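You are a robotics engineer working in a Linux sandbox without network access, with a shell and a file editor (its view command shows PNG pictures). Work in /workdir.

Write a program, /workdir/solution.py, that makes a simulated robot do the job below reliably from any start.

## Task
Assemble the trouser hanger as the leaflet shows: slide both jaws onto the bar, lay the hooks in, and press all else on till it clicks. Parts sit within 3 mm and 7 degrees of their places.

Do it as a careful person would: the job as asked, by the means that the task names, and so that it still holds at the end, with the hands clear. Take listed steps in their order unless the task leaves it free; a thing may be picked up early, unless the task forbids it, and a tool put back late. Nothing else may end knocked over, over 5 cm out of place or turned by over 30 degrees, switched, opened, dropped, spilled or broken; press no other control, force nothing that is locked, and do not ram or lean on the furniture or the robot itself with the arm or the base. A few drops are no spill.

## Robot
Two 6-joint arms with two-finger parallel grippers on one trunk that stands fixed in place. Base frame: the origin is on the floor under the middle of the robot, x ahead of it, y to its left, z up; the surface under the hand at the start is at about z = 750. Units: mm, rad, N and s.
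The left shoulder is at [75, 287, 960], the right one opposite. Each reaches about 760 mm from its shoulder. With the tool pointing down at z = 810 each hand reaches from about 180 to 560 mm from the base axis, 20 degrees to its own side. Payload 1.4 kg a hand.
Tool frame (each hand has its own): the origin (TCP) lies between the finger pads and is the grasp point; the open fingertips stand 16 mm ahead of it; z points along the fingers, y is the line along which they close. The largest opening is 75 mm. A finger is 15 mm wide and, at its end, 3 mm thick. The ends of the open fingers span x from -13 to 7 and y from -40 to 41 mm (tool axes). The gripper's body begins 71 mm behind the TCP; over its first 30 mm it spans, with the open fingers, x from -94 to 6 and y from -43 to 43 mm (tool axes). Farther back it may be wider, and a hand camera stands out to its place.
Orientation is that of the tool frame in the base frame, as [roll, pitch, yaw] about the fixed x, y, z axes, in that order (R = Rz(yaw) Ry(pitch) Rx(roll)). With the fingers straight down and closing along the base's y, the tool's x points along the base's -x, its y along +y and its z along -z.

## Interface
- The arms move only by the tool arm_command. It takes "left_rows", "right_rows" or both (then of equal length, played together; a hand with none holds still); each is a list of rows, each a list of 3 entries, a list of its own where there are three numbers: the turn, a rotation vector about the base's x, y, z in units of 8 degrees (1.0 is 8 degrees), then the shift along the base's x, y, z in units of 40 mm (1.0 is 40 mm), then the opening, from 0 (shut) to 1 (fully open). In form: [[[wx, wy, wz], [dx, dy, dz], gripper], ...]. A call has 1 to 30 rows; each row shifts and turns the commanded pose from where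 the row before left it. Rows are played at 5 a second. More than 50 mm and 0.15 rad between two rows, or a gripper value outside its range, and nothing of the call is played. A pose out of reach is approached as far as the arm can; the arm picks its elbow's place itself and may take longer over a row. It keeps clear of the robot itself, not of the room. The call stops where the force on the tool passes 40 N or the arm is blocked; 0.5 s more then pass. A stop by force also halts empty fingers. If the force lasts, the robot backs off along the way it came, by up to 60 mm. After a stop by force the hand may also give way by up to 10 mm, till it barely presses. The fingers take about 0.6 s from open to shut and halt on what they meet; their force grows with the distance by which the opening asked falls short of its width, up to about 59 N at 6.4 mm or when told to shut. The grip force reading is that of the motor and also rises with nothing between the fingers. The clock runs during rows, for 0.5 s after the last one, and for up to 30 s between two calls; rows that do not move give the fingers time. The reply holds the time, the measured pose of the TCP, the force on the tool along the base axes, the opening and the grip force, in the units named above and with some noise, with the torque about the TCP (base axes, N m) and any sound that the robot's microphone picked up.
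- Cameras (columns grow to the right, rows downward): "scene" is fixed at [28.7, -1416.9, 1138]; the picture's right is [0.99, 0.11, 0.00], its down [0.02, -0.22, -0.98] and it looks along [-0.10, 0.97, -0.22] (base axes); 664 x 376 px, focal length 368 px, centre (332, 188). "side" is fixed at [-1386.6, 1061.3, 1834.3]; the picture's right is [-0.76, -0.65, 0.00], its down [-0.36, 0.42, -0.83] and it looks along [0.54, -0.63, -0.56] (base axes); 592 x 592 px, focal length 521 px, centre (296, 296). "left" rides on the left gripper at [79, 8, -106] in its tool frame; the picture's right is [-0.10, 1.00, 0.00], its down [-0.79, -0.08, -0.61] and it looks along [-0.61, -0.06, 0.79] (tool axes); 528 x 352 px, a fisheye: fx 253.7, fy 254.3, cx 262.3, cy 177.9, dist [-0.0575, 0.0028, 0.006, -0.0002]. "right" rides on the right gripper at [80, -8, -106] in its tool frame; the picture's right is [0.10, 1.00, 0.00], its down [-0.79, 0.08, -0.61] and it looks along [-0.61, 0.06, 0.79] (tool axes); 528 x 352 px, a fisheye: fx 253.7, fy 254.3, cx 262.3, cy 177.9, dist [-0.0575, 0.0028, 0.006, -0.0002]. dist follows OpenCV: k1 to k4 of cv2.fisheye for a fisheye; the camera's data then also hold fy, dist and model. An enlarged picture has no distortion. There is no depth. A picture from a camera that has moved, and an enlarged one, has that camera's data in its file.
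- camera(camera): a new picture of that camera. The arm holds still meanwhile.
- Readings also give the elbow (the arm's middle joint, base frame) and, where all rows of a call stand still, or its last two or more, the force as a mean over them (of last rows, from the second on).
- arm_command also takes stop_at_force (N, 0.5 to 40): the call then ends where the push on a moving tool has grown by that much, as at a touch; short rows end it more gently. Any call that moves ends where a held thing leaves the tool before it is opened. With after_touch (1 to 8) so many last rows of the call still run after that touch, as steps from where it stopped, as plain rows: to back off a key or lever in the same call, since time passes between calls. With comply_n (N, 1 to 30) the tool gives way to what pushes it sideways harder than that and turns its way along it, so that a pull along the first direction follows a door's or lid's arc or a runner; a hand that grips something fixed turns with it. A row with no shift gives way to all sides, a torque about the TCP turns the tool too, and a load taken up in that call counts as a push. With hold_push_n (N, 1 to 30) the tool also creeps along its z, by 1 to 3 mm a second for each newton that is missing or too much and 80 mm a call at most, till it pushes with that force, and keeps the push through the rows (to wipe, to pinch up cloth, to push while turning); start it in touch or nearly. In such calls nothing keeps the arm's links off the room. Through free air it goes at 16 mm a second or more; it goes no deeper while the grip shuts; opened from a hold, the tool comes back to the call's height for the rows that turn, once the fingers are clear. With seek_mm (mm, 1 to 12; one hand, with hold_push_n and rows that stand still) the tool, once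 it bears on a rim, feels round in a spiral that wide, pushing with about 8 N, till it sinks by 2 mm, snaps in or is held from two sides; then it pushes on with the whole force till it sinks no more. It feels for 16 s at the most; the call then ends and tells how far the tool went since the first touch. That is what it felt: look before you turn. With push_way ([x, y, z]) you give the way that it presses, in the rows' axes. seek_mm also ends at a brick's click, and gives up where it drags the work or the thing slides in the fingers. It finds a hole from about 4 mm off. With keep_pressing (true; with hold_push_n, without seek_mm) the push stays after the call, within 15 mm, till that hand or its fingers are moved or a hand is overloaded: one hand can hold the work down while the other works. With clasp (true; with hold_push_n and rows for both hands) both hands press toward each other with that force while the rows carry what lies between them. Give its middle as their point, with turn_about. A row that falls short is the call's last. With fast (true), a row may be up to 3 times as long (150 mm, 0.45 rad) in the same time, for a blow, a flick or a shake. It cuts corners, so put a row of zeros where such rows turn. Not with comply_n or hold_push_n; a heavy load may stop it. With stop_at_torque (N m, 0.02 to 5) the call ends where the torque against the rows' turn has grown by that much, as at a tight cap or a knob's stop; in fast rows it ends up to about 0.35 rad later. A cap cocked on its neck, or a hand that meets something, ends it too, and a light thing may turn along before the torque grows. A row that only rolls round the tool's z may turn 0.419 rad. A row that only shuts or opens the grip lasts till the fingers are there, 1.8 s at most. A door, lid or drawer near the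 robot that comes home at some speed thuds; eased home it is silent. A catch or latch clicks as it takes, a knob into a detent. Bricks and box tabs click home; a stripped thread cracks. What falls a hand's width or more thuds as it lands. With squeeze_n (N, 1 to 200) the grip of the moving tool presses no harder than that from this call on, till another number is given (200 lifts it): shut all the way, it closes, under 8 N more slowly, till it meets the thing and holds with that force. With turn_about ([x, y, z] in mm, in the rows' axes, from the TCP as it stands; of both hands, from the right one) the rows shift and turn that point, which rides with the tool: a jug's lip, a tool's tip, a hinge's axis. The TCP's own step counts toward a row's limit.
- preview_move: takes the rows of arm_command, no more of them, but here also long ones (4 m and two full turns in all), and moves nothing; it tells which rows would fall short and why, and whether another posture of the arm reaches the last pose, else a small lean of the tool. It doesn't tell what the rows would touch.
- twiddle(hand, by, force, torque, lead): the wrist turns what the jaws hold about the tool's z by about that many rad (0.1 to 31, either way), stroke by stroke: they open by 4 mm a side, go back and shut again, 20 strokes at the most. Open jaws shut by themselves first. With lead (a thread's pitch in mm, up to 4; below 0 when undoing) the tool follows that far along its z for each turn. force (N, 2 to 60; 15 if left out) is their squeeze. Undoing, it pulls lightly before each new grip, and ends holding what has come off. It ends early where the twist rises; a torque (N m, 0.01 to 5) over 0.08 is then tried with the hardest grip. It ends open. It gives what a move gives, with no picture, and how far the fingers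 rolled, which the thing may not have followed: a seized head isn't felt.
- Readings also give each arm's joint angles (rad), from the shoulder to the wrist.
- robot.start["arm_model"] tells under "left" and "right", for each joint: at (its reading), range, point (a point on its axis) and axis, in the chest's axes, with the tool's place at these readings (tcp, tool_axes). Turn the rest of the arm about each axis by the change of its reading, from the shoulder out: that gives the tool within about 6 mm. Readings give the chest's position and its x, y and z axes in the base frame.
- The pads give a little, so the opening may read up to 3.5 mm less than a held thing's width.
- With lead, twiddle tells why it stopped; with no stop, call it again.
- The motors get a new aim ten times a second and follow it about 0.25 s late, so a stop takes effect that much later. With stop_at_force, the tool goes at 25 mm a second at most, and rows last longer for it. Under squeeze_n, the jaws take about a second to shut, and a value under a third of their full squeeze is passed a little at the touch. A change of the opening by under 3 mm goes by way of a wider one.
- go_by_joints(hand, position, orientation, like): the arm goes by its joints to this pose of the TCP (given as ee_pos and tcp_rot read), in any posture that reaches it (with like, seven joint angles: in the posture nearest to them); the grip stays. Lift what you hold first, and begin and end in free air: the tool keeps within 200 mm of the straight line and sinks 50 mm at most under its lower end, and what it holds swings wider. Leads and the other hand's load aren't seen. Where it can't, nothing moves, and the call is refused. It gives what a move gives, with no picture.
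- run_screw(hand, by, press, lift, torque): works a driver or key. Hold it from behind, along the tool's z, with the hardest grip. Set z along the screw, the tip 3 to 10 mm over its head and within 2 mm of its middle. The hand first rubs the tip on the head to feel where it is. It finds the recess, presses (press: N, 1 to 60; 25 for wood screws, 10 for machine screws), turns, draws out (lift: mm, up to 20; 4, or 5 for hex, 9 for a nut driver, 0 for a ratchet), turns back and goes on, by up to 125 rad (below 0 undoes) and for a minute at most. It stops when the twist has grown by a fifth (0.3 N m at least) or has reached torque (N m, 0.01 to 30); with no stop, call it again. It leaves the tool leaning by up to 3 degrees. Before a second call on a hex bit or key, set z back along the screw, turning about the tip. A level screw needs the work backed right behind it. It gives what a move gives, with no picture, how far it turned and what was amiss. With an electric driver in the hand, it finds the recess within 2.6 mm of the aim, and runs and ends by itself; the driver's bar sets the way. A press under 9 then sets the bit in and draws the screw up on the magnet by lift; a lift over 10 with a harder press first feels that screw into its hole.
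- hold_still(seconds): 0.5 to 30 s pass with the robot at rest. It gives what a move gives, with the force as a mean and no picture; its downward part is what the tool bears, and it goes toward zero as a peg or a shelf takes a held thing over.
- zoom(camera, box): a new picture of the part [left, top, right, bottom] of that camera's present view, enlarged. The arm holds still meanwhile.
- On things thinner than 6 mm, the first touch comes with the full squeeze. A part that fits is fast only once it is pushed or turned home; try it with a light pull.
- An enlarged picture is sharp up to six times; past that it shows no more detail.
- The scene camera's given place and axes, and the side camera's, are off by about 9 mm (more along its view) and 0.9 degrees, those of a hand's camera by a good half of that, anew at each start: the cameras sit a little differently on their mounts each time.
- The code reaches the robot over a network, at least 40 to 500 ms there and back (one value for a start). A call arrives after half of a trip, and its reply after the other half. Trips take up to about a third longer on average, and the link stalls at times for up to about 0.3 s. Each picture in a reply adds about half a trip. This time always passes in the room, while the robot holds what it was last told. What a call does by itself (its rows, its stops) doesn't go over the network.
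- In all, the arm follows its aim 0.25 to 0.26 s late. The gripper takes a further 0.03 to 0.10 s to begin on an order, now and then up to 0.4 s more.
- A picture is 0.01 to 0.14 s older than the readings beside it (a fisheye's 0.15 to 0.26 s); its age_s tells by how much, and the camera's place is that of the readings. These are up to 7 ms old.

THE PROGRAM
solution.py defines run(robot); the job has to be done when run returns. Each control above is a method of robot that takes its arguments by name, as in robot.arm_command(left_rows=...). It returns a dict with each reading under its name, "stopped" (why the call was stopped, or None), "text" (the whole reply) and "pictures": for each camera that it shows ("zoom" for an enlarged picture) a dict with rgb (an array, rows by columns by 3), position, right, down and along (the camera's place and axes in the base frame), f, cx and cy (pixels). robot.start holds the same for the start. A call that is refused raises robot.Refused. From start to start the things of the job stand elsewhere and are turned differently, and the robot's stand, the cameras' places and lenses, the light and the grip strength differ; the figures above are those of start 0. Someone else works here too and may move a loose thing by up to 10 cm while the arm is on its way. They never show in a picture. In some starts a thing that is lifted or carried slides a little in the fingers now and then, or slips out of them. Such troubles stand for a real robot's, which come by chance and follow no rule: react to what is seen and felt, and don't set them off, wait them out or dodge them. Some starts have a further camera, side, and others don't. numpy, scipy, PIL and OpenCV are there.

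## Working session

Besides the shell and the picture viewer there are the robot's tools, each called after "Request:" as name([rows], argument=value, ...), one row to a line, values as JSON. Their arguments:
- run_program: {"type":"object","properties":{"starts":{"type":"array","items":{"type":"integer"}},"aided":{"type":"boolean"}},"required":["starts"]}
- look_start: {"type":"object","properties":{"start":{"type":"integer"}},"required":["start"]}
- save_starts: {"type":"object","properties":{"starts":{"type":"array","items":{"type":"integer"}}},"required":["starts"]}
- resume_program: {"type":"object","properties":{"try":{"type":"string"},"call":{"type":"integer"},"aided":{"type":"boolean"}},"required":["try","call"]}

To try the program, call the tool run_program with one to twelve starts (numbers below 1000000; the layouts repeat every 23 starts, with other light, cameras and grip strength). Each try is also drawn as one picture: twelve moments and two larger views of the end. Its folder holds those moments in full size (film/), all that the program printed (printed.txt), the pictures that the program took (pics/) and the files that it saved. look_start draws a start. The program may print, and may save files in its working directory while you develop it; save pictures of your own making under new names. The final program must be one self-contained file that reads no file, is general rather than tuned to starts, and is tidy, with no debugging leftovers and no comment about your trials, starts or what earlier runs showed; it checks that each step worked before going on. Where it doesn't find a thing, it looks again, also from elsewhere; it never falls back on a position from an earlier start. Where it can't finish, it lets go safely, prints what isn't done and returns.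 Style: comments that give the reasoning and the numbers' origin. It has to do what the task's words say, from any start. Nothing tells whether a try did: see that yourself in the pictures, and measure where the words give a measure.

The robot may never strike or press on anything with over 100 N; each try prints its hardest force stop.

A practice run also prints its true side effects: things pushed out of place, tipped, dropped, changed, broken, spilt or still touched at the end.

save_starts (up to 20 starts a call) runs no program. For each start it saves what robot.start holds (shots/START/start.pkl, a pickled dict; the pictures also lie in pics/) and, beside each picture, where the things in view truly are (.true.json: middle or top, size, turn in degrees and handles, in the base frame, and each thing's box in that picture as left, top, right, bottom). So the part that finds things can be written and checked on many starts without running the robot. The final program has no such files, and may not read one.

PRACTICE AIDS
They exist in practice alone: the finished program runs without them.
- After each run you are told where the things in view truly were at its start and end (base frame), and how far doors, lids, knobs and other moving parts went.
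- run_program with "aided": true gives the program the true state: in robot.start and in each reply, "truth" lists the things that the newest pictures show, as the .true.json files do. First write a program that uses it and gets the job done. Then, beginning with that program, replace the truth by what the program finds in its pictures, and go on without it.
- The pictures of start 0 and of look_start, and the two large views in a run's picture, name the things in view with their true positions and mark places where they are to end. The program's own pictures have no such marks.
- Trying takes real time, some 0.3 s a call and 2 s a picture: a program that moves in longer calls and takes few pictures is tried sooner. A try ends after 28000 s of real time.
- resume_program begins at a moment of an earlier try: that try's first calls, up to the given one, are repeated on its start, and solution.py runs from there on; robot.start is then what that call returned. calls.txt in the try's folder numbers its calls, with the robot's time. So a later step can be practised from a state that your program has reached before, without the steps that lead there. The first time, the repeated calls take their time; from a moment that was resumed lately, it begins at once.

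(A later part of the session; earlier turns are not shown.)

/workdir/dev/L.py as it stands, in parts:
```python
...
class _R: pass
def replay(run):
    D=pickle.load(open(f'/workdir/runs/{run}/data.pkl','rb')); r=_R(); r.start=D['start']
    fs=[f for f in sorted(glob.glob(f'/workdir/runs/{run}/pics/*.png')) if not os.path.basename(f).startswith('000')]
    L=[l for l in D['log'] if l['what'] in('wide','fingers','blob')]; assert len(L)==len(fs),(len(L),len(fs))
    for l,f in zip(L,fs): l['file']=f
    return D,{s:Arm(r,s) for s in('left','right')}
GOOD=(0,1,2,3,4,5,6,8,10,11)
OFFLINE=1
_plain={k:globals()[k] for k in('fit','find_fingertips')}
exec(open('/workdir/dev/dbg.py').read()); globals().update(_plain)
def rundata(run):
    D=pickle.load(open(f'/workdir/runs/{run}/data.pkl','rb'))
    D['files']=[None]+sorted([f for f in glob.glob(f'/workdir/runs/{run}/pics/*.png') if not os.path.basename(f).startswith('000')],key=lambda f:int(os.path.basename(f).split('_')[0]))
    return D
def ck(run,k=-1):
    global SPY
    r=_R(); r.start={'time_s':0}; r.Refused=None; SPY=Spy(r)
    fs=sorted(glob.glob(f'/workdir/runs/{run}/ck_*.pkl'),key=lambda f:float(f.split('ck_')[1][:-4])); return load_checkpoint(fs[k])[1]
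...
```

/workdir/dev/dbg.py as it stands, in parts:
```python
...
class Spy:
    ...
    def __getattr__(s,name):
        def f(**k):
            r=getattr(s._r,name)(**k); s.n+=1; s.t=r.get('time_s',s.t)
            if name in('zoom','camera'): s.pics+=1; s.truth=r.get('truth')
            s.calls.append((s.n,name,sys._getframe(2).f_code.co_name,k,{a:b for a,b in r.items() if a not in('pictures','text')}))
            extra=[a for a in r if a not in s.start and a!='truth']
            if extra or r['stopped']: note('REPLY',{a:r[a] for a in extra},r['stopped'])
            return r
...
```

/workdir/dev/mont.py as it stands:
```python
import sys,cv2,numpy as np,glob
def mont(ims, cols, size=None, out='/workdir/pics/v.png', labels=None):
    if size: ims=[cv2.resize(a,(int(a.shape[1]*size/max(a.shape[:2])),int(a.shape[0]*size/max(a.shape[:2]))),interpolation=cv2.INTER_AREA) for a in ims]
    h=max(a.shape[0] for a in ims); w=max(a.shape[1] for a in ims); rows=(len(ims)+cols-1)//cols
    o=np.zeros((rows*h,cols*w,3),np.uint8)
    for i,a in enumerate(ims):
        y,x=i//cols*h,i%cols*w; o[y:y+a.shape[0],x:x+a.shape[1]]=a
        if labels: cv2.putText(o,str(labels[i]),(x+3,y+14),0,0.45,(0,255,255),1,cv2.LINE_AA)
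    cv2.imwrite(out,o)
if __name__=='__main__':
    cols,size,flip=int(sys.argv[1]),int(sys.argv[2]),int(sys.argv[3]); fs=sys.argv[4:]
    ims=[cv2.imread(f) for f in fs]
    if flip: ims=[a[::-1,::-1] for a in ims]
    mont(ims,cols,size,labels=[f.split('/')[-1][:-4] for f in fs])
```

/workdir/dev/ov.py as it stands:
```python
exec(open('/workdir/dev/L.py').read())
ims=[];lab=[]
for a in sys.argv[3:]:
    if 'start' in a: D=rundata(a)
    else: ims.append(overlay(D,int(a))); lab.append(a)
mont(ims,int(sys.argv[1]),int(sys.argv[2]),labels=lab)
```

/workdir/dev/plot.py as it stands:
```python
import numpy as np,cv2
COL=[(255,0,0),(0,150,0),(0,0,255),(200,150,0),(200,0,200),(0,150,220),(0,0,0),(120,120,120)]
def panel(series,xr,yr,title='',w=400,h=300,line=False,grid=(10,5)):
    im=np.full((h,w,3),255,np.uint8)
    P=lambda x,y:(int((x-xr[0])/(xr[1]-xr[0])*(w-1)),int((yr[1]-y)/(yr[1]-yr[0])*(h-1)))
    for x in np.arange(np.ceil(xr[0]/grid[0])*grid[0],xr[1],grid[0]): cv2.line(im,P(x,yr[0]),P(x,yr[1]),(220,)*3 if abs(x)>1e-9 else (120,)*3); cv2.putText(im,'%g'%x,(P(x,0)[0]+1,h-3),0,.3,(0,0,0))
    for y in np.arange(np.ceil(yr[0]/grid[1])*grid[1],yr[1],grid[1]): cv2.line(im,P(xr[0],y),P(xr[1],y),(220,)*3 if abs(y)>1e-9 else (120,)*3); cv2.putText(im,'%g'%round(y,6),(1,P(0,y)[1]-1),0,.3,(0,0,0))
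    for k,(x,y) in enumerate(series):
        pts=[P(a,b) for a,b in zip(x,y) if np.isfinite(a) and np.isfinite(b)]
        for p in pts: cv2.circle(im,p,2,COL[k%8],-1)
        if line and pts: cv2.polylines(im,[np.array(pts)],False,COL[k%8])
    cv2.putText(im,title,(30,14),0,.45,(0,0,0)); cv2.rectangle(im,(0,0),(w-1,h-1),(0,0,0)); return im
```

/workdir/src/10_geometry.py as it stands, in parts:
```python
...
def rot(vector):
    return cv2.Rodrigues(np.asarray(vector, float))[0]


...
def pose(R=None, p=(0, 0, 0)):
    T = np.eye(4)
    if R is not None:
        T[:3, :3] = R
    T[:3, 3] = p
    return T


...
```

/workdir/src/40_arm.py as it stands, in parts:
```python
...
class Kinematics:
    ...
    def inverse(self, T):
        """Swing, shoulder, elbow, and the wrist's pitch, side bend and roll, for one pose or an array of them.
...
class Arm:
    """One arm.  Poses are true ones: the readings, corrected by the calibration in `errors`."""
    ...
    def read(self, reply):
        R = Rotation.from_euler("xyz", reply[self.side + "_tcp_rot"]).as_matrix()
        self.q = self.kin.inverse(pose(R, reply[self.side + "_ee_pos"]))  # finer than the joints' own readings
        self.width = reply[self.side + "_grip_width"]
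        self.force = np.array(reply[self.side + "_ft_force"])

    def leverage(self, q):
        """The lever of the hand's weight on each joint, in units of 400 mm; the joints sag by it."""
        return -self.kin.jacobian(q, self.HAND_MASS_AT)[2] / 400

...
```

Request:
resume_program(try="013_start2", call=138, aided=true)

```text
start 2: the program ran to its end; ended at 237 s after 110 calls; force stops 0; side effects: none; picture: runs/014_start2/film.png
truly, at the start (base frame, mm): white hanger frame middle [407.0, -60.0, 759.0], turned -90.0 degrees; large grey hook middle [559.0, 40.0, 755.0], turned 69.0 degrees; small grey hook middle [275.0, -199.0, 756.0], turned -6.0 degrees; blue hanger jaw middle [436.0, 174.0, 761.0], turned 47.0 degrees; blue hanger jaw middle [433.0, -432.0, 761.0], turned 116.0 degrees; white neck cover middle [292.0, 101.0, 757.0], turned 62.0 degrees; red size button middle [495.0, -180.0, 755.0], turned -161.0 degrees; black grip pad middle [288.0, 251.0, 754.0], turned 130.0 degrees; white hanger lever middle [343.0, 345.0, 754.0], turned 105.0 degrees; wide steel spring middle [563.0, 205.0, 760.0], turned -123.0 degrees; grey end stop middle [342.0, -71.0, 757.0], turned -106.0 degrees; black grip pad middle [341.0, -23.0, 754.0], turned 96.0 degrees; white hanger lever middle [549.0, -89.0, 754.0], turned -178.0 degrees; wide steel spring middle [477.0, -342.0, 760.0], turned -27.0 degrees; grey end stop middle [233.0, 77.0, 757.0], turned 131.0 degrees; blue packet middle [325.0, 465.0, 758.0], turned -6.0 degrees
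truly, at the end (base frame, mm): white hanger frame middle [407.0, -60.0, 759.0], turned -90.0 degrees; large grey hook middle [559.0, 40.0, 755.0], turned 69.0 degrees; small grey hook middle [367.0, -60.0, 756.0], turned -90.0 degrees; blue hanger jaw middle [436.0, 174.0, 761.0], turned 47.0 degrees; blue hanger jaw middle [433.0, -432.0, 761.0], turned 116.0 degrees; white neck cover middle [292.0, 101.0, 757.0], turned 62.0 degrees; red size button middle [495.0, -180.0, 755.0], turned -161.0 degrees; black grip pad middle [288.0, 251.0, 754.0], turned 130.0 degrees; white hanger lever middle [343.0, 345.0, 754.0], turned 105.0 degrees; wide steel spring middle [563.0, 205.0, 760.0], turned -123.0 degrees; grey end stop middle [315.0, -125.0, 757.0], turned -119.0 degrees; black grip pad middle [291.0, -48.0, 754.0], turned -149.0 degrees; white hanger lever middle [549.0, -89.0, 754.0], turned -178.0 degrees; wide steel spring middle [477.0, -342.0, 760.0], turned -27.0 degrees; grey end stop middle [233.0, 77.0, 757.0], turned 131.0 degrees; teal dryer arm middle [325.0, -559.0, 758.0], turned 2.0 degrees
resume /workdir/runs/013_start2/ck_94.7.pkl 98.1
te('==== advance',str(seat)); return _advance(self,seat)
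                                                                                  ~~~~~~~~^^^^^^^^^^^
  File "solution.py", line 1696, in advance
    return self.set_aside(part)
           ~~~~~~~~~~~~~~^^^^^^
  File "solution.py", line 1748, in g
    def g(self,*a,**k): note('>>',name,*map(_show,a)); return f(self,*a,**k)
                                                              ~^^^^^^^^^^^^^
  File "solution.py", line 1666, in set_aside
    self.pick(part, way[0])
    ~~~~~~~~~^^^^^^^^^^^^^^
  File "solution.py", line 1748, in g
    def g(self,*a,**k): note('>>',name,*map(_show,a)); return f(self,*a,**k)
                                                              ~^^^^^^^^^^^^^
  File "solution.py", line 1464, in pick
    raise Setback(f"the fingers missed the {part}")
<run_path>.Setback: the fingers missed the large hook

real 200 cpu 6
```

```bash
cd /workdir && cat runs/014_start2/log.txt | cut -c1-150
```

```text
[138 p0 98s] CHECKPOINT call 138 cpu 1
[138 p0 98s] ==== advance small hook
[138 p0 98s] >> set_aside end stop
[138 p0 98s] >> pick end stop <right hold(0, 0, 5, 90, 20) lean 0 cost 0.1 at [351. -75.] -107>
[139 p0 104s] REPLY {"right joints allow a turn about the tool's z of": [2.618, -1.571]} None
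[140 p1 104s] REPLY {'5.67 times; it has an f, cx and cy of its own': ''} None
[140 p1 104s]    fit locate end stop 0.94/131 [ 0.22  0.06 -0.52] [0.3 1.  0.9]
[141 p1 106s] REPLY {"right joints allow a turn about the tool's z of": [2.618, -1.396]} None
[142 p2 106s] REPLY {'5.80 times; it has an f, cx and cy of its own': ''} None
[142 p2 106s]    fit locate end stop 0.95/136 [ 0.58  0.1  -0.67] [0.3 0.8 0.1]
[143 p2 108s] REPLY {"right joints allow a turn about the tool's z of": [2.618, -1.396]} None
[144 p2 109s] REPLY {"right joints allow a turn about the tool's z of": [2.618, -1.396]} None
[145 p2 110s] REPLY {"right joints allow a turn about the tool's z of": [2.618, -1.396]} None
[146 p2 111s] REPLY {"right joints allow a turn about the tool's z of": [2.618, -1.396]} None
[147 p2 112s] REPLY {"right joints allow a turn about the tool's z of": [2.618, -1.396]} None
[148 p2 113s] REPLY {"right joints allow a turn about the tool's z of": [2.618, -1.396]} None
[149 p2 114s] REPLY {"right joints allow a turn about the tool's z of": [2.618, -1.396]} None
[150 p2 115s] REPLY {"right joints allow a turn about the tool's z of": [2.618, -1.396]} None
[151 p2 116s] REPLY {'left_mean force': [0.1, -0.27, 0.67], 'right_mean force': [-1.28, -0.65, 0.09], "right joints allow a turn about the tool's z of
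[152 p2 118s] REPLY {"right joints allow a turn about the tool's z of": [2.618, -1.396]} None
[153 p3 118s] REPLY {'5.81 times; it has an f, cx and cy of its own': ''} None
[153 p3 118s]    fit check_load end stop 1.00/94 [-0.03 -0.07  0.07] [ 0.  -2.   0.4]
[153 p3 118s] >> put <right hold(0, 0, 5, 90, 20) lean 0 cost 0.1 at [ 325. -125.] -120>
[154 p3 120s] REPLY {"right joints allow a turn about the tool's z of": [2.618, -1.571]} None
[155 p3 122s] REPLY {"right joints allow a turn about the tool's z of": [2.618, -1.745]} None
[156 p3 123s] REPLY {"right joints allow a turn about the tool's z of": [2.618, -1.571]} None
[157 p3 124s] REPLY {"right joints allow a turn about the tool's z of": [2.618, -1.571]} None
[158 p3 125s] REPLY {"right joints allow a turn about the tool's z of": [2.618, -1.571]} None
[159 p3 127s] REPLY {'left_mean force': [-0.18, -0.19, 0.44], 'right_mean force': [-1.19, -0.42, -0.12], "right joints allow a turn about the tool's z
[160 p3 129s] REPLY {"right joints allow a turn about the tool's z of": [2.618, -1.571]} None
[161 p4 129s] REPLY {'5.65 times; it has an f, cx and cy of its own': ''} None
[161 p4 129s]    fit locate end stop 0.92/130 [0.11 0.1  0.48] [-0.1 -0.7  0.7]
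[161 p4 129s] CHECKPOINT call 161 cpu 3
[161 p4 129s] ==== advance small hook
[161 p4 129s] >> set_aside pad
[161 p4 129s] >> pick pad <right hold(0.0, 0.0, 3.0, 0.0, 22.0) lean 0 cost 0.2 at [351. -27.] -85>
[162 p4 133s] REPLY {"right joints allow a turn about the tool's z of": [1.396, -2.793]} None
[163 p5 133s] REPLY {'5.65 times; it has an f, cx and cy of its own': ''} None
[163 p5 133s]    fit locate pad 0.94/100 [0.24 0.25 0.25] [-0.3  0.1  0.2]
[164 p5 135s] REPLY {"right joints allow a turn about the tool's z of": [1.396, -2.793]} None
[165 p6 135s] REPLY {'5.78 times; it has an f, cx and cy of its own': ''} None
[165 p6 135s]    fit locate pad 1.00/106 [-0.31 -0.01  0.52] [-0.1  0.1 -0. ]
[166 p6 136s] REPLY {"right joints allow a turn about the tool's z of": [1.396, -2.793]} None
[167 p6 137s] REPLY {"right joints allow a turn about the tool's z of": [1.396, -2.793]} None
[168 p6 138s] REPLY {"right joints allow a turn about the tool's z of": [1.396, -2.793]} None
[169 p6 139s] REPLY {"right joints allow a turn about the tool's z of": [1.396, -2.793]} None
[170 p6 140s] REPLY {"right joints allow a turn about the tool's z of": [1.396, -2.793]} None
[171 p6 141s] REPLY {"right joints allow a turn about the tool's z of": [1.396, -2.793]} None
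[172 p6 142s] REPLY {"right joints allow a turn about the tool's z of": [1.396, -2.793]} None
[173 p6 144s] REPLY {'left_mean force': [-0.28, -0.71, 0.0], 'right_mean force': [-2.19, -1.36, 0.0], "right joints allow a turn about the tool's z of
[174 p6 146s] REPLY {"right joints allow a turn about the tool's z of": [1.396, -2.793]} None
[175 p7 146s] REPLY {'5.81 times; it has an f, cx and cy of its own': ''} None
[175 p7 146s]    fit check_load pad 1.00/60 [-0.    0.89  0.14] [ 0.4 -0.  -0. ]
[175 p7 146s] >> put <right hold(0.0, 0.0, 3.0, 0.0, 22.0) lean 0 cost 0.1 at [300. -50.] 30>
[176 p7 151s] REPLY {"right joints allow a turn about the tool's z of": [3.316, -0.873]} None
[177 p7 153s] REPLY {"right joints allow a turn about the tool's z of": [3.316, -0.873]} None
[178 p7 154s] REPLY {"right joints allow a turn about the tool's z of": [3.316, -0.873]} None
[179 p7 155s] REPLY {"right joints allow a turn about the tool's z of": [3.316, -0.873]} None
[180 p7 156s] REPLY {'left_mean force': [-0.05, -0.66, 0.27], 'right_mean force': [-0.9, -0.71, -0.5], "right joints allow a turn about the tool's z o
[181 p7 158s] REPLY {"right joints allow a turn about the tool's z of": [3.316, -0.873]} None
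[182 p8 158s] REPLY {'5.67 times; it has an f, cx and cy of its own': ''} None
[182 p8 158s]    fit locate pad 1.00/106 [-0.17 -0.79  0.92] [-0.3 -0.   0.1]
[182 p8 158s] CHECKPOINT call 182 cpu 4
[182 p8 158s] ==== advance small hook
[182 p8 158s] >> pick small hook <right hold(0, -46, 3, 0, 36) lean 0 cost 0.2 at [ 285. -173.] -7>
[183 p8 162s] REPLY {"right joints allow a turn about the tool's z of": [3.142, -1.047]} None
[184 p9 162s] REPLY {'3.35 times; it has an f, cx and cy of its own': ''} None
[184 p9 162s]    fit locate small hook 0.93/351 [0.32 0.02 0.5 ] [ 0.5 -0.4 -0. ]
[185 p9 164s] REPLY {"right joints allow a turn about the tool's z of": [3.142, -1.047]} None
[186 p10 164s] REPLY {'3.21 times; it has an f, cx and cy of its own': ''} None
[186 p10 164s]    fit locate small hook 0.96/343 [ 0.28 -0.12  0.5 ] [0.6 0.1 0. ]
[187 p10 165s] REPLY {"right joints allow a turn about the tool's z of": [3.142, -1.047]} None
[188 p10 166s] REPLY {'left_mean force': [-0.43, -0.56, 0.12], 'right_mean force': [-0.86, 0.13, 0.08], "right joints allow a turn about the tool's z 
[189 p10 169s] REPLY {"right joints allow a turn about the tool's z of": [3.142, -1.047]} None
[190 p11 169s] REPLY {'3.18 times; it has an f, cx and cy of its own': ''} None
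[190 p11 169s]    fit check_load small hook 0.97/327 [-0.05 -0.22  0.1 ] [0.6 0.1 0.1]
[190 p11 169s] >> insert small hook <right hold(0, -46, 3, 0, 36) lean 0 cost 0.2 at [405. -62.] -91>
[191 p11 173s] REPLY {"right joints allow a turn about the tool's z of": [1.396, -2.793]} None
[192 p12 173s] REPLY {'4.19 times; it has an f, cx and cy of its own': ''} None
[192 p12 173s]    fit sight frame 1.00/273 [ 0.55  0.57 -0.24] [-0.  -0.1  0.1]
[192 p12 173s]    fit check_load small hook 0.95/322 [ 0.09  0.01 -0.08] [ 0.1  0.1 -0. ]
[193 p12 175s] REPLY {"right joints allow a turn about the tool's z of": [1.396, -2.793]} None
[194 p13 175s] REPLY {'3.82 times; it has an f, cx and cy of its own': ''} None
[194 p13 175s]    fit sight frame 0.98/235 [ 0.42 -0.06 -0.13] [-0.   0.1  0.2]
[194 p13 175s]    fit check_load small hook 0.97/292 [-0.02 -0.06  0.07] [-0.2 -0.1  0. ]
[194 p13 175s] aligned? [ 0.98 -0.64 18.05]
[195 p13 176s] REPLY {"right joints allow a turn about the tool's z of": [1.396, -2.793]} None
[196 p13 178s] REPLY {"right joints allow a turn about the tool's z of": [1.396, -2.793]} None
[197 p13 178s] REPLY {"right joints allow a turn about the tool's z of": [1.396, -2.793]} None
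[198 p13 180s] REPLY {"right joints allow a turn about the tool's z of": [1.396, -2.793]} None
[199 p14 180s] REPLY {'3.79 times; it has an f, cx and cy of its own': ''} None
[199 p14 180s]    fit sight frame 0.98/288 [ 0.2   0.23 -0.12] [ 0.  -0.1 -0.4]
[199 p14 180s]    fit check_load small hook 0.97/298 [ 0.   -0.03  0.04] [-0.  0. -0.]
[199 p14 180s] aligned? [-0.69  0.26 18.04]
[200 p14 181s] REPLY {"right joints allow a turn about the tool's z of": [1.396, -2.793]} None
[201 p15 181s] REPLY {'3.82 times; it has an f, cx and cy of its own': ''} None
[201 p15 181s]    fit sight frame 0.98/282 [ 0.05  0.11 -0.12] [ 0.  -0.1  0. ]
[201 p15 181s]    fit check_load small hook 0.98/302 [-0.   -0.03  0.05] [-0. -0.  0.]
[201 p15 181s] aligned [-0.67  0.23 18.09]
[202 p15 182s] REPLY {"right joints allow a turn about the tool's z of": [1.396, -2.793]} None
[202 p15 182s] tap [-0.23  0.11 17.53]
[203 p15 183s] REPLY {"right joints allow a turn about the tool's z of": [1.396, -2.793]} None
[203 p15 183s] tap [-0.13  0.12 17.53]
[204 p15 184s] REPLY {"right joints allow a turn about the tool's z of": [1.396, -2.793]} None
[204 p15 184s] tap [-0.23  0.01 17.53]
[205 p15 186s] REPLY {"right joints allow a turn about the tool's z of": [1.396, -2.793]} None
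[206 p16 186s] REPLY {'3.70 times; it has an f, cx and cy of its own': ''} None
[206 p16 186s]    fit sight frame 0.98/245 [ 0.05  0.37 -0.14] [0.1 0.1 0.3]
[206 p16 186s]    fit check_load small hook 0.96/274 [ 0.   -0.01  0.  ] [-0.  0. -0.]
[206 p16 186s] aligned? [ 0.39  0.49 12.84]
[207 p16 187s] REPLY {"right joints allow a turn about the tool's z of": [1.396, -2.793]} None
[208 p16 188s] REPLY {"right joints allow a turn about the tool's z of": [1.396, -2.793]} None
[209 p16 189s] REPLY {"right joints allow a turn about the tool's z of": [1.396, -2.793]} None
[210 p16 190s] REPLY {"right joints allow a turn about the tool's z of": [1.396, -2.793]} None
[211 p16 191s] REPLY {"right joints allow a turn about the tool's z of": [1.396, -2.793]} None
[212 p17 191s] REPLY {'3.66 times; it has an f, cx and cy of its own': ''} None
[212 p17 191s]    fit sight frame 0.98/298 [ 0.02  0.33 -0.12] [ 0.1 -0.1 -0.4]
[212 p17 191s]    fit check_load small hook 0.98/273 [0.05 0.01 0.03] [ 0.1 -0.1 -0. ]
[212 p17 191s] aligned? [-0.29  0.36 10.97]
[213 p17 192s] REPLY {"right joints allow a turn about the tool's z of": [1.396, -2.793]} None
[214 p17 193s] REPLY {"right joints allow a turn about the tool's z of": [1.396, -2.793]} None
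[215 p18 193s] REPLY {'3.66 times; it has an f, cx and cy of its own': ''} None
[215 p18 193s]    fit sight frame 0.98/299 [ 0.01  0.15 -0.08] [ 0.1 -0.1  0. ]
[215 p18 193s]    fit check_load small hook 0.98/273 [ 0.   -0.02  0.02] [-0. -0.  0.]
[215 p18 193s] aligned [-0.29  0.3  11.05]
[216 p18 194s] REPLY {"right joints allow a turn about the tool's z of": [1.396, -2.793]} None
[216 p18 194s] tap [-0.06 -0.03 10.34]
[217 p18 195s] REPLY {"right joints allow a turn about the tool's z of": [1.396, -2.793]} None
[217 p18 195s] tap [-0.16 -0.13 10.34]
[218 p18 196s] REPLY {"right joints allow a turn about the tool's z of": [1.396, -2.793]} None
[218 p18 196s] tap [ 0.04  0.07 10.34]
[219 p19 196s] REPLY {'3.62 times; it has an f, cx and cy of its own': ''} None
[219 p19 196s]    fit sight frame 0.98/286 [ 0.15  0.06 -0.1 ] [ 0.1 -0.1  0.1]
[219 p19 196s]    fit check_load small hook 0.97/266 [-0.03  0.05 -0.07] [0.  0.1 0. ]
[219 p19 196s] entered [-0.16  0.05 10.32]
[220 p19 199s] REPLY {"right joints allow a turn about the tool's z of": [1.396, -2.793]} None
[220 p19 199s] pressed 3 [ 0.6  -0.71  6.48] []
[221 p20 199s] REPLY {'3.56 times; it has an f, cx and cy of its own': ''} None
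[221 p20 199s]    fit sight frame 0.98/291 [ 0.23 -0.14 -0.09] [0.  0.  0.1]
[221 p20 199s]    fit check_load small hook 0.93/239 [-0.03  0.01 -0.01] [ 0.1  0.  -0.1]
[221 p20 199s] after [ 0.39 -0.55  6.53]
[222 p20 200s] REPLY {'left_mean force': [-0.47, -0.3, -0.07], 'right_mean force': [0.06, 0.41, 0.11], "right joints allow a turn about the tool's z o
[223 p20 202s] REPLY {"right joints allow a turn about the tool's z of": [1.396, -2.793]} None
[224 p21 202s] REPLY {'4.18 times; it has an f, cx and cy of its own': ''} None
[224 p21 202s]    fit sight frame 0.98/366 [-0.24  0.15 -0.18] [ 0.1  0.  -0. ]
[224 p21 202s]    fit insert small hook 0.53/125 [0.13 0.38 1.41] [7.3 0.1 0.1]
[224 p21 202s] released [ 0.42 -0.07  7.83] [ 7.   -0.06 -0.32]
[224 p21 202s] CHECKPOINT call 224 cpu 5
[224 p21 202s] ==== advance large hook
[224 p21 202s] >> set_aside large hook
[224 p21 202s] >> pick large hook <left hold(0.0, 112.0, 3.0, 90.0, 8.0) lean 0 cost 1.1 at [630.   9.] 68>
[225 p21 208s] REPLY {"right joints allow a turn about the tool's z of": [2.094, -2.269]} None
[226 p21 213s] REPLY {"left joints allow a turn about the tool's z of": [0.0, -0.349]} None
[227 p22 213s] REPLY {'2.22 times; it has an f, cx and cy of its own': ''} None
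[227 p22 213s]    fit locate large hook 0.99/528 [ 0.53 -0.49 -2.19] [0.7 0.1 0.6]
[228 p22 216s] REPLY {"left joints allow a turn about the tool's z of": [0.175, -0.349]} None
[229 p23 216s] REPLY {'1.94 times; it has an f, cx and cy of its own': ''} None
[229 p23 216s]    fit locate large hook 0.98/463 [-0.04  0.21  0.15] [ 0.1 -0.  -0. ]
[230 p23 217s] REPLY {"left joints allow a turn about the tool's z of": [0.175, -0.349]} None
[231 p23 218s] REPLY {"left joints allow a turn about the tool's z of": [0.175, -0.349]} None
[232 p23 219s] REPLY {"left joints allow a turn about the tool's z of": [0.175, -0.349]} None
[233 p23 220s] REPLY {"left joints allow a turn about the tool's z of": [0.175, -0.349]} None
[234 p23 221s] REPLY {"left joints allow a turn about the tool's z of": [0.175, -0.349]} None
[235 p23 222s] REPLY {"left joints allow a turn about the tool's z of": [0.175, -0.349]} None
[236 p23 223s] REPLY {"left joints allow a turn about the tool's z of": [0.175, -0.349]} None
[237 p23 224s] REPLY {"left joints allow a turn about the tool's z of": [0.175, -0.349]} None
[238 p23 225s] REPLY {"left joints allow a turn about the tool's z of": [0.175, -0.349]} None
[239 p23 226s] REPLY {"left joints allow a turn about the tool's z of": [0.175, -0.349]} None
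[240 p23 227s] REPLY {"left joints allow a turn about the tool's z of": [0.175, -0.349]} None
[241 p23 228s] REPLY {"left joints allow a turn about the tool's z of": [0.0, -0.349]} None
[242 p23 229s] REPLY {"left joints allow a turn about the tool's z of": [0.175, -0.349]} None
[243 p23 230s] REPLY {"left joints allow a turn about the tool's z of": [0.175, -0.349]} None
[244 p23 232s] REPLY {"left joints allow a turn about the tool's z of": [0.175, -0.349]} None
[245 p23 233s] REPLY {"left joints allow a turn about the tool's z of": [0.175, -0.349]} None
[246 p23 234s] REPLY {'left_mean force': [3.61, -1.84, 0.16], 'right_mean force': [0.32, -0.23, 1.16], "left joints allow a turn about the tool's z of
[247 p23 235s] REPLY {'left_mean force': [3.94, -1.73, 0.12], 'right_mean force': [0.16, 0.3, 0.9], "left joints allow a turn about the tool's z of": 
[248 p23 237s] REPLY {"left joints allow a turn about the tool's z of": [0.0, -0.349]} None
```

```bash
cd /workdir && python3 - <<'E'
p='dev/dbg.py'; s=open(p).read()
s=s.replace("extra=[a for a in r if a not in s.start and a!='truth']","extra=[a for a in r if a not in s.start and a!='truth' and 'joints allow' not in a and 'it has an f' not in a and 'mean force' not in a]")
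open(p,'w').write(s)
E
cat >> dev/L.py <<'E'
def pulses(run,base=None):
    D=rundata(run); j=ck(run,0); A={a.side:a for a in j.arms}; out=[]
    n0=int(open(f'/workdir/runs/{run}/log.txt').read().split('CHECKPOINT call ')[1].split()[0])
    for n,name,who,k,r in D['calls']:
        if name!='arm_command' or n<=n0: continue
        side='left' if 'left_rows' in k else 'right'; a=A[side]; q0=a.q; prev=a.kin.inverse(a.aim); aims=[]
        for w,d,g in k[side+'_rows']:
            a.aim=pose(rot(np.radians(w)*8)@a.aim[:3,:3],a.aim[:3,3]+np.array(d)*40); aims.append(a.kin.inverse(a.aim))
        a.read(r); out.append(dict(n=n,who=who,side=side,q0=q0,prev=prev,aims=np.array(aims),q=a.q,f=a.force,w=a.width,tip=a.tip,lev=a.leverage(a.q),r=r))
    return out
E
cat > /tmp/a.py <<'E'
exec(open('/workdir/dev/L.py').read())
np.set_printoptions(precision=1)
for p in pulses('014_start2'):
    d=(p['aims'][0]-p['q0'])*1000
    if p['who'] in('trim','tap'): print(p['n'],p['who'],p['side'][0],d[[1,3,4,5]].round(),((p['q']-p['q0'])*1000)[[1,3,4,5]],round(p['lev'][1],2),round(p['tip'][2],1))
    if p['who']=='fingers': print(p['n'],'w',p['w'])
E
OMP_NUM_THREADS=1 python3 /tmp/a.py; python3 dev/ov.py 3 440 014_start2 15 18 20 21 22 23
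```

```text
143 trim r [ 47. -35. -32.   0.] [ 4.6 -2.5 -6.2 -0.4] 0.92 756.8
144 trim r [ 37. -29. -33.   0.] [ 0.5 -1.6 -6.9  0.5] 0.92 756.5
145 trim r [ 40.  -0. -25.   0.] [-0.3 -0.7 -0.9  0.1] 0.92 756.3
146 trim r [ 41. -26. -24.   0.] [ 1.1 -0.9 -3.3 -0.2] 0.92 756.1
147 trim r [41. -0. -0.  0.] [-0.  -0.  -0.   0.4] 0.92 756.1
148 trim r [44. -0. -0.  0.] [-0.5 -0.6 -1.3 -1.7] 0.92 756.1
149 trim r [46. -0. 25.  0.] [3.2 1.3 2.9 1.6] 0.92 755.4
150 trim r [ 0. 27. 26.  0.] [-0.3  2.7  2.1  0.1] 0.92 755.5
151 w 18.9
156 tap r [45. -0. -0. -0.] [6.4 2.9 0.8 1.2] 0.79 755.6
157 tap r [45. -0. -0. -0.] [4.4 0.7 1.  0.7] 0.79 754.4
158 tap r [45. -0. -0. -0.] [-0. -0.  0. -1.] 0.79 754.4
159 w 32.8
166 trim r [ 49. -29. -31.   0.] [ 6.2 -1.3 -4.1  0.4] 1.0 754.7
167 trim r [ 37. -27. -29.   0.] [ 0.5  0.4 -2.8 -0.5] 1.0 754.7
168 trim r [ 39. -29. -25.   0.] [-0.2 -1.8 -2.4  0.6] 1.0 754.7
169 trim r [ 42.  -0. -26.   0.] [ 1.1  0.8 -1.2  0.1] 1.0 754.4
170 trim r [ 40.  -0. -25.   0.] [ 0.5  0.4 -2.8 -0.5] 1.0 754.4
171 trim r [43. -0.  0.  0.] [-0.4 -0.8  2.8  1.4] 1.0 754.3
172 trim r [45. -0.  0.  0.] [ 3.5  0.3 -1.7 -2.3] 1.0 753.3
173 w 20.9
178 tap r [44. -0. -0.  0.] [ 5.3 -0.  -0.2 -0.7] 0.83 753.3
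179 tap r [44. -0. -0.  0.] [ 0.  -0.5  0.  -0.2] 0.83 753.2
180 w 34.8
187 trim r [ 36. -36.  -0.  -0.] [ 4.9 -3.6  0.4  0.1] 0.57 753.4
188 w 34.6
195 trim r [  0. -37. -22.   0.] [-0.4 -4.3 -0.   1.2] 0.95 771.6
196 trim r [  0. -27. -28.   0.] [-0.5 -1.6 -4.4  0.2] 0.95 771.7
197 trim r [  0. -27. -27.   0.] [ 0.9 -2.5 -1.8 -1.1] 0.95 771.5
198 trim r [ 0. 26.  0.  0.] [-0.6  0.1  0.8  0.9] 0.95 771.5
200 trim r [ 0. -0. 22.  0.] [ 0.1  0.1  0.  -0.3] 0.95 771.5
202 tap r [40. -0.  0.  0.] [ 1.7  0.8  1.  -0.3] 0.95 771.0
203 tap r [40. -0.  0.  0.] [-0.2 -0.2  0.  -0.2] 0.95 771.0
204 tap r [40. -0.  0.  0.] [-0.1 -0.1 -0.   0.3] 0.95 771.0
207 trim r [ 40. -35. -24.   0.] [ 0.8 -2.3 -1.6  1.1] 0.95 765.6
208 trim r [ 41. -31. -25.   0.] [ 1.5 -1.6 -2.2 -0.1] 0.95 765.1
209 trim r [ 38. -27. -21.   0.] [ 0.5 -0.  -0.   0.7] 0.96 765.0
210 trim r [ 40. -28.   0.   0.] [ 0.2 -0.7  0.  -0.2] 0.95 764.8
211 trim r [ 42. -28.   0.   0.] [ 1.4 -2.1  0.   0. ] 0.95 764.1
213 trim r [  0. -25.   0.   0.] [-0.1  0.4  0.  -0.3] 0.95 764.2
214 trim r [  0. -27.   0.   0.] [ 0.2  0.2 -0.   0.2] 0.96 764.2
216 tap r [40. -0.  0.  0.] [2.5 1.6 0.4 0.1] 0.95 763.6
217 tap r [40. -0.  0.  0.] [-0.1 -0.1 -0.   0.3] 0.95 763.6
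218 tap r [40. -0.  0.  0.] [ 0.2  0.1  0.  -0.7] 0.95 763.6
222 w 43.6
230 trim l [ 56. -63.  35.   0.] [-5.7 -4.5  0.1 -1.1] 1.24 760.1
231 trim l [ 59. -65.  42.   0.] [3.3 3.5 0.1 0.2] 1.24 760.6
232 trim l [ 64. -67.  45.   0.] [-10.9 -17.8   2.3  -0.1] 1.24 759.8
233 trim l [ 64. -67.  40.   0.] [-2.2 -2.3  0.  -0.5] 1.24 759.8
234 trim l [ 67. -69.  39.   0.] [ 0.6  1.  -0.1  0.8] 1.24 759.9
235 trim l [ 70. -71.  45.   0.] [-3.8 -5.2  0.1 -0.1] 1.24 759.8
236 trim l [ 72. -73.  46.   0.] [-4.1 -2.9 -0.   0.3] 1.24 760.1
237 trim l [ 76. -75.  50.   0.] [-0.9 -0.9 -0.   0.1] 1.24 760.1
238 trim l [ 78. -77.  52.   0.] [ 5.3  5.3  0.  -0.6] 1.24 760.1
239 trim l [ 78. -79.  49.   0.] [ 4.5  4.2  0.  -0.6] 1.24 760.0
240 trim l [ 78. -82.  48.   0.] [10.7 10.8 -0.   0.2] 1.24 760.0
241 trim l [ 79. -84.  45.   0.] [0. 0. 0. 0.] 1.24 760.0
242 trim l [ 82. -86.  46.   0.] [ 1.9  2.8 -0.1 -0.1] 1.24 760.0
243 trim l [ 84. -88.  53.   0.] [-3.8 -3.8 -0.   0.5] 1.24 760.0
244 trim l [ 86. -90.  57.   0.] [ 0.4  0.4  0.  -0.1] 1.24 760.0
245 trim l [ 89. -92.  53.   0.] [-10.7 -12.5   0.1  -0.4] 1.24 759.8
246 w 0.0
247 w 21.1
```

View /workdir/pics/v.png

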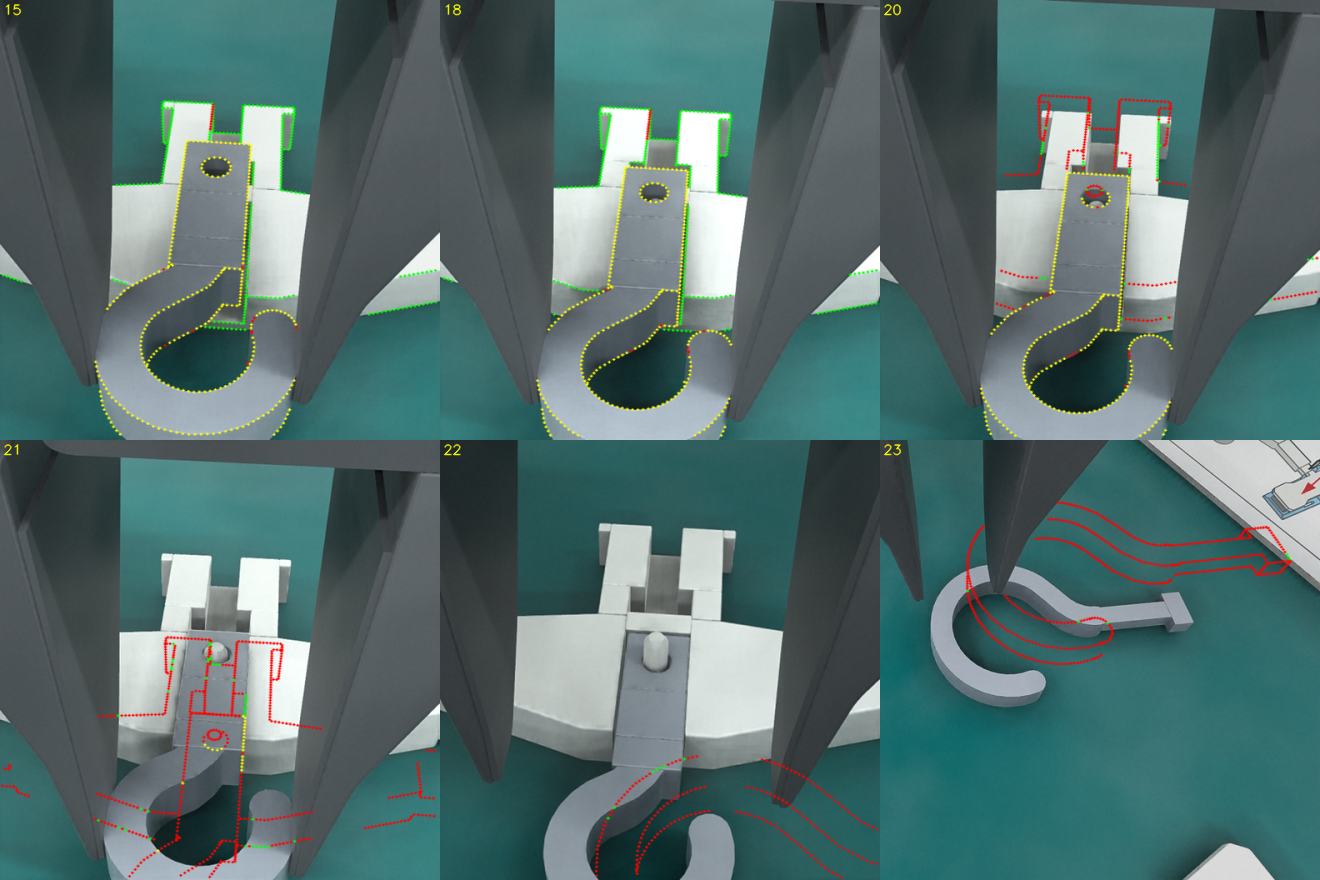

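```bash
cd /workdir && ls runs/014_start2/pics | head -4; python3 - <<'E'
p='dev/L.py'; s=open(p).read()
s=s.replace('''    return D
def ck(''','''    n=sum(c[1] in('zoom','camera') for c in D['calls']); D['files']=[None]+D['files'][len(D['files'])-n:]
    return D
def ck(''')
s=s.replace('''    for n,name,who,k,r in D['calls']:
        if name!='arm''','''    if D['start']['time_s']==0:
        rr=_R(); rr.start=D['start']; n0=0; old=A; A={s:Arm(rr,s) for s in A}
        for s in A: A[s].errors=old[s].errors
    for n,name,who,k,r in D['calls']:
        if name!='arm''')
open(p,'w').write(s)
E
cat > /tmp/a.py <<'E'
exec(open('/workdir/dev/L.py').read())
np.set_printoptions(precision=1)
R=[]
for s in range(12):
  for p in pulses(f'013_start{s}'):
    if p['who']=='follow' and len(p['aims'])>5 and np.abs(p['aims'][-2]-p['aims'][-3]).max()<1e-4 and np.abs(p['aims'][-1]-p['aims'][-2]).max()>5e-3:
        d=p['aims'][-1]-p['q0']
        for j in range(6):
            if abs(d[j])>0.06: R.append((s,p['side']=='left',j,np.sign(d[j]),(p['aims'][-2]-p['q'])[j]*1000*np.sign(d[j]),p['lev'][j],abs(d[j])))
R=np.array(R)
for j in range(6):
  for sg in(1,-1):
    r=R[(R[:,2]==j)&(R[:,3]==sg)]; A=np.c_[np.ones(len(r)),r[:,5]-r[:,5].mean(),r[:,6]-r[:,6].mean()]; c=np.linalg.lstsq(A,r[:,4],rcond=1e-3)[0]; e=r[:,4]-A@c
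    g=[e[(r[:,0]==s)&(r[:,1]==l)] for s in range(12) for l in(0,1)]; g=[x for x in g if len(x)>1]
    print(j,sg,len(r),c,'lev',r[:,5].mean().round(2),r[:,5].std().round(2),'sd',e.std().round(1),'between',np.std([x.mean() for x in g]).round(1),'within',np.sqrt(np.mean([x.var(ddof=1) for x in g])).round(1))
E
OMP_NUM_THREADS=1 python3 /tmp/a.py
```

```text
154_zoom.json
154_zoom.png
157_zoom.json
157_zoom.png
0 1 71 [ 8.9  0.  -1.5] lev 0.0 0.0 sd 2.2 between 1.6 within 2.0
0 -1 120 [10.   0.  -0.1] lev 0.0 0.0 sd 2.5 between 1.3 within 2.5
1 1 96 [21.  14.8  4.1] lev 0.89 0.13 sd 3.8 between 2.4 within 3.4
1 -1 67 [25.2 45.1  7.1] lev 0.73 0.19 sd 3.9 between 2.3 within 3.8
2 1 72 [15.1 64.7  2. ] lev 0.59 0.01 sd 5.5 between 3.5 within 5.2
2 -1 119 [ 19.  -42.8  -7.3] lev 0.63 0.05 sd 6.3 between 3.6 within 5.7
3 1 60 [ 12.2 -34.2  -4.1] lev -0.02 0.02 sd 4.8 between 3.8 within 4.1
3 -1 101 [14.  45.5 18.7] lev 0.01 0.05 sd 4.7 between 2.0 within 4.9
4 1 48 [16.8 82.1 51.5] lev 0.0 0.02 sd 2.1 between 1.9 within 1.4
4 -1 24 [  14.   113.4 -401.9] lev -0.02 0.0 sd 2.3 between nan within nan
5 1 104 [15.7  0.   3. ] lev -0.0 0.0 sd 3.8 between 2.1 within 3.6
5 -1 62 [17.7 -0.   1.9] lev -0.0 0.0 sd 2.3 between 1.6 within 2.2
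numpy/_core/_methods.py:222: RuntimeWarning: Degrees of freedom <= 0 for slice
  ret = _var(a, axis=axis, dtype=dtype, out=out, ddof=ddof,
numpy/_core/_methods.py:180: RuntimeWarning: invalid value encountered in divide
  arrmean = um.true_divide(arrmean, div, out=arrmean,
numpy/_core/_methods.py:214: RuntimeWarning: invalid value encountered in scalar divide
  ret = ret.dtype.type(ret / rcount)
numpy/_core/fromnumeric.py:3860: RuntimeWarning: Mean of empty slice.
  return _methods._mean(a, axis=axis, dtype=dtype,
numpy/_core/_methods.py:144: RuntimeWarning: invalid value encountered in scalar divide
  ret = ret.dtype.type(ret / rcount)
```

```bash
cd /workdir && cat > /tmp/a.py <<'E'
exec(open('/workdir/dev/L.py').read())
j=ck('014_start2'); k=j.arms[0].kin; print(k.zero,k.sense,k.low,k.high)
for p in pulses('014_start2')[-22:-17]: print(p['n'],p['q'],p['aims'][-1],p['r']['left_joint angles'])
E
OMP_NUM_THREADS=1 python3 /tmp/a.py; ls runs/014_start2/pics/*.png | wc -l
```

```text
[0.   1.57 0.24 1.33 1.57 0.  ] [-1. -1.  1. -1.  1. -1.] [-2.58 -1.54  0.03 -1.54  0.03 -2.06] [3.02 2.06 3.05 1.54 3.11 2.06]
225 [-0.75  0.06  2.01  1.1   1.59  0.05] [-0.75  0.08  2.01  1.1   1.59  0.05] [-0.754, 0.065, 0.0, 2.025, 1.114, 1.593, 0.066]
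226 [0.4  1.28 0.46 1.42 1.57 1.63] [0.4  1.29 0.49 1.42 1.58 1.64] [0.4, 1.286, 0.0, 0.454, 1.429, 1.569, 1.632]
228 [0.4  1.3  0.57 1.35 1.57 1.64] [0.4  1.31 0.57 1.32 1.57 1.65] [0.401, 1.297, 0.0, 0.572, 1.346, 1.573, 1.642]
230 [0.4  1.29 0.58 1.34 1.57 1.64] [0.4  1.3  0.57 1.35 1.57 1.64] [0.401, 1.292, 0.0, 0.585, 1.34, 1.573, 1.642]
231 [0.4  1.29 0.57 1.34 1.57 1.64] [0.4  1.29 0.58 1.34 1.57 1.64] [0.403, 1.295, 0.0, 0.576, 1.344, 1.573, 1.642]
24
```

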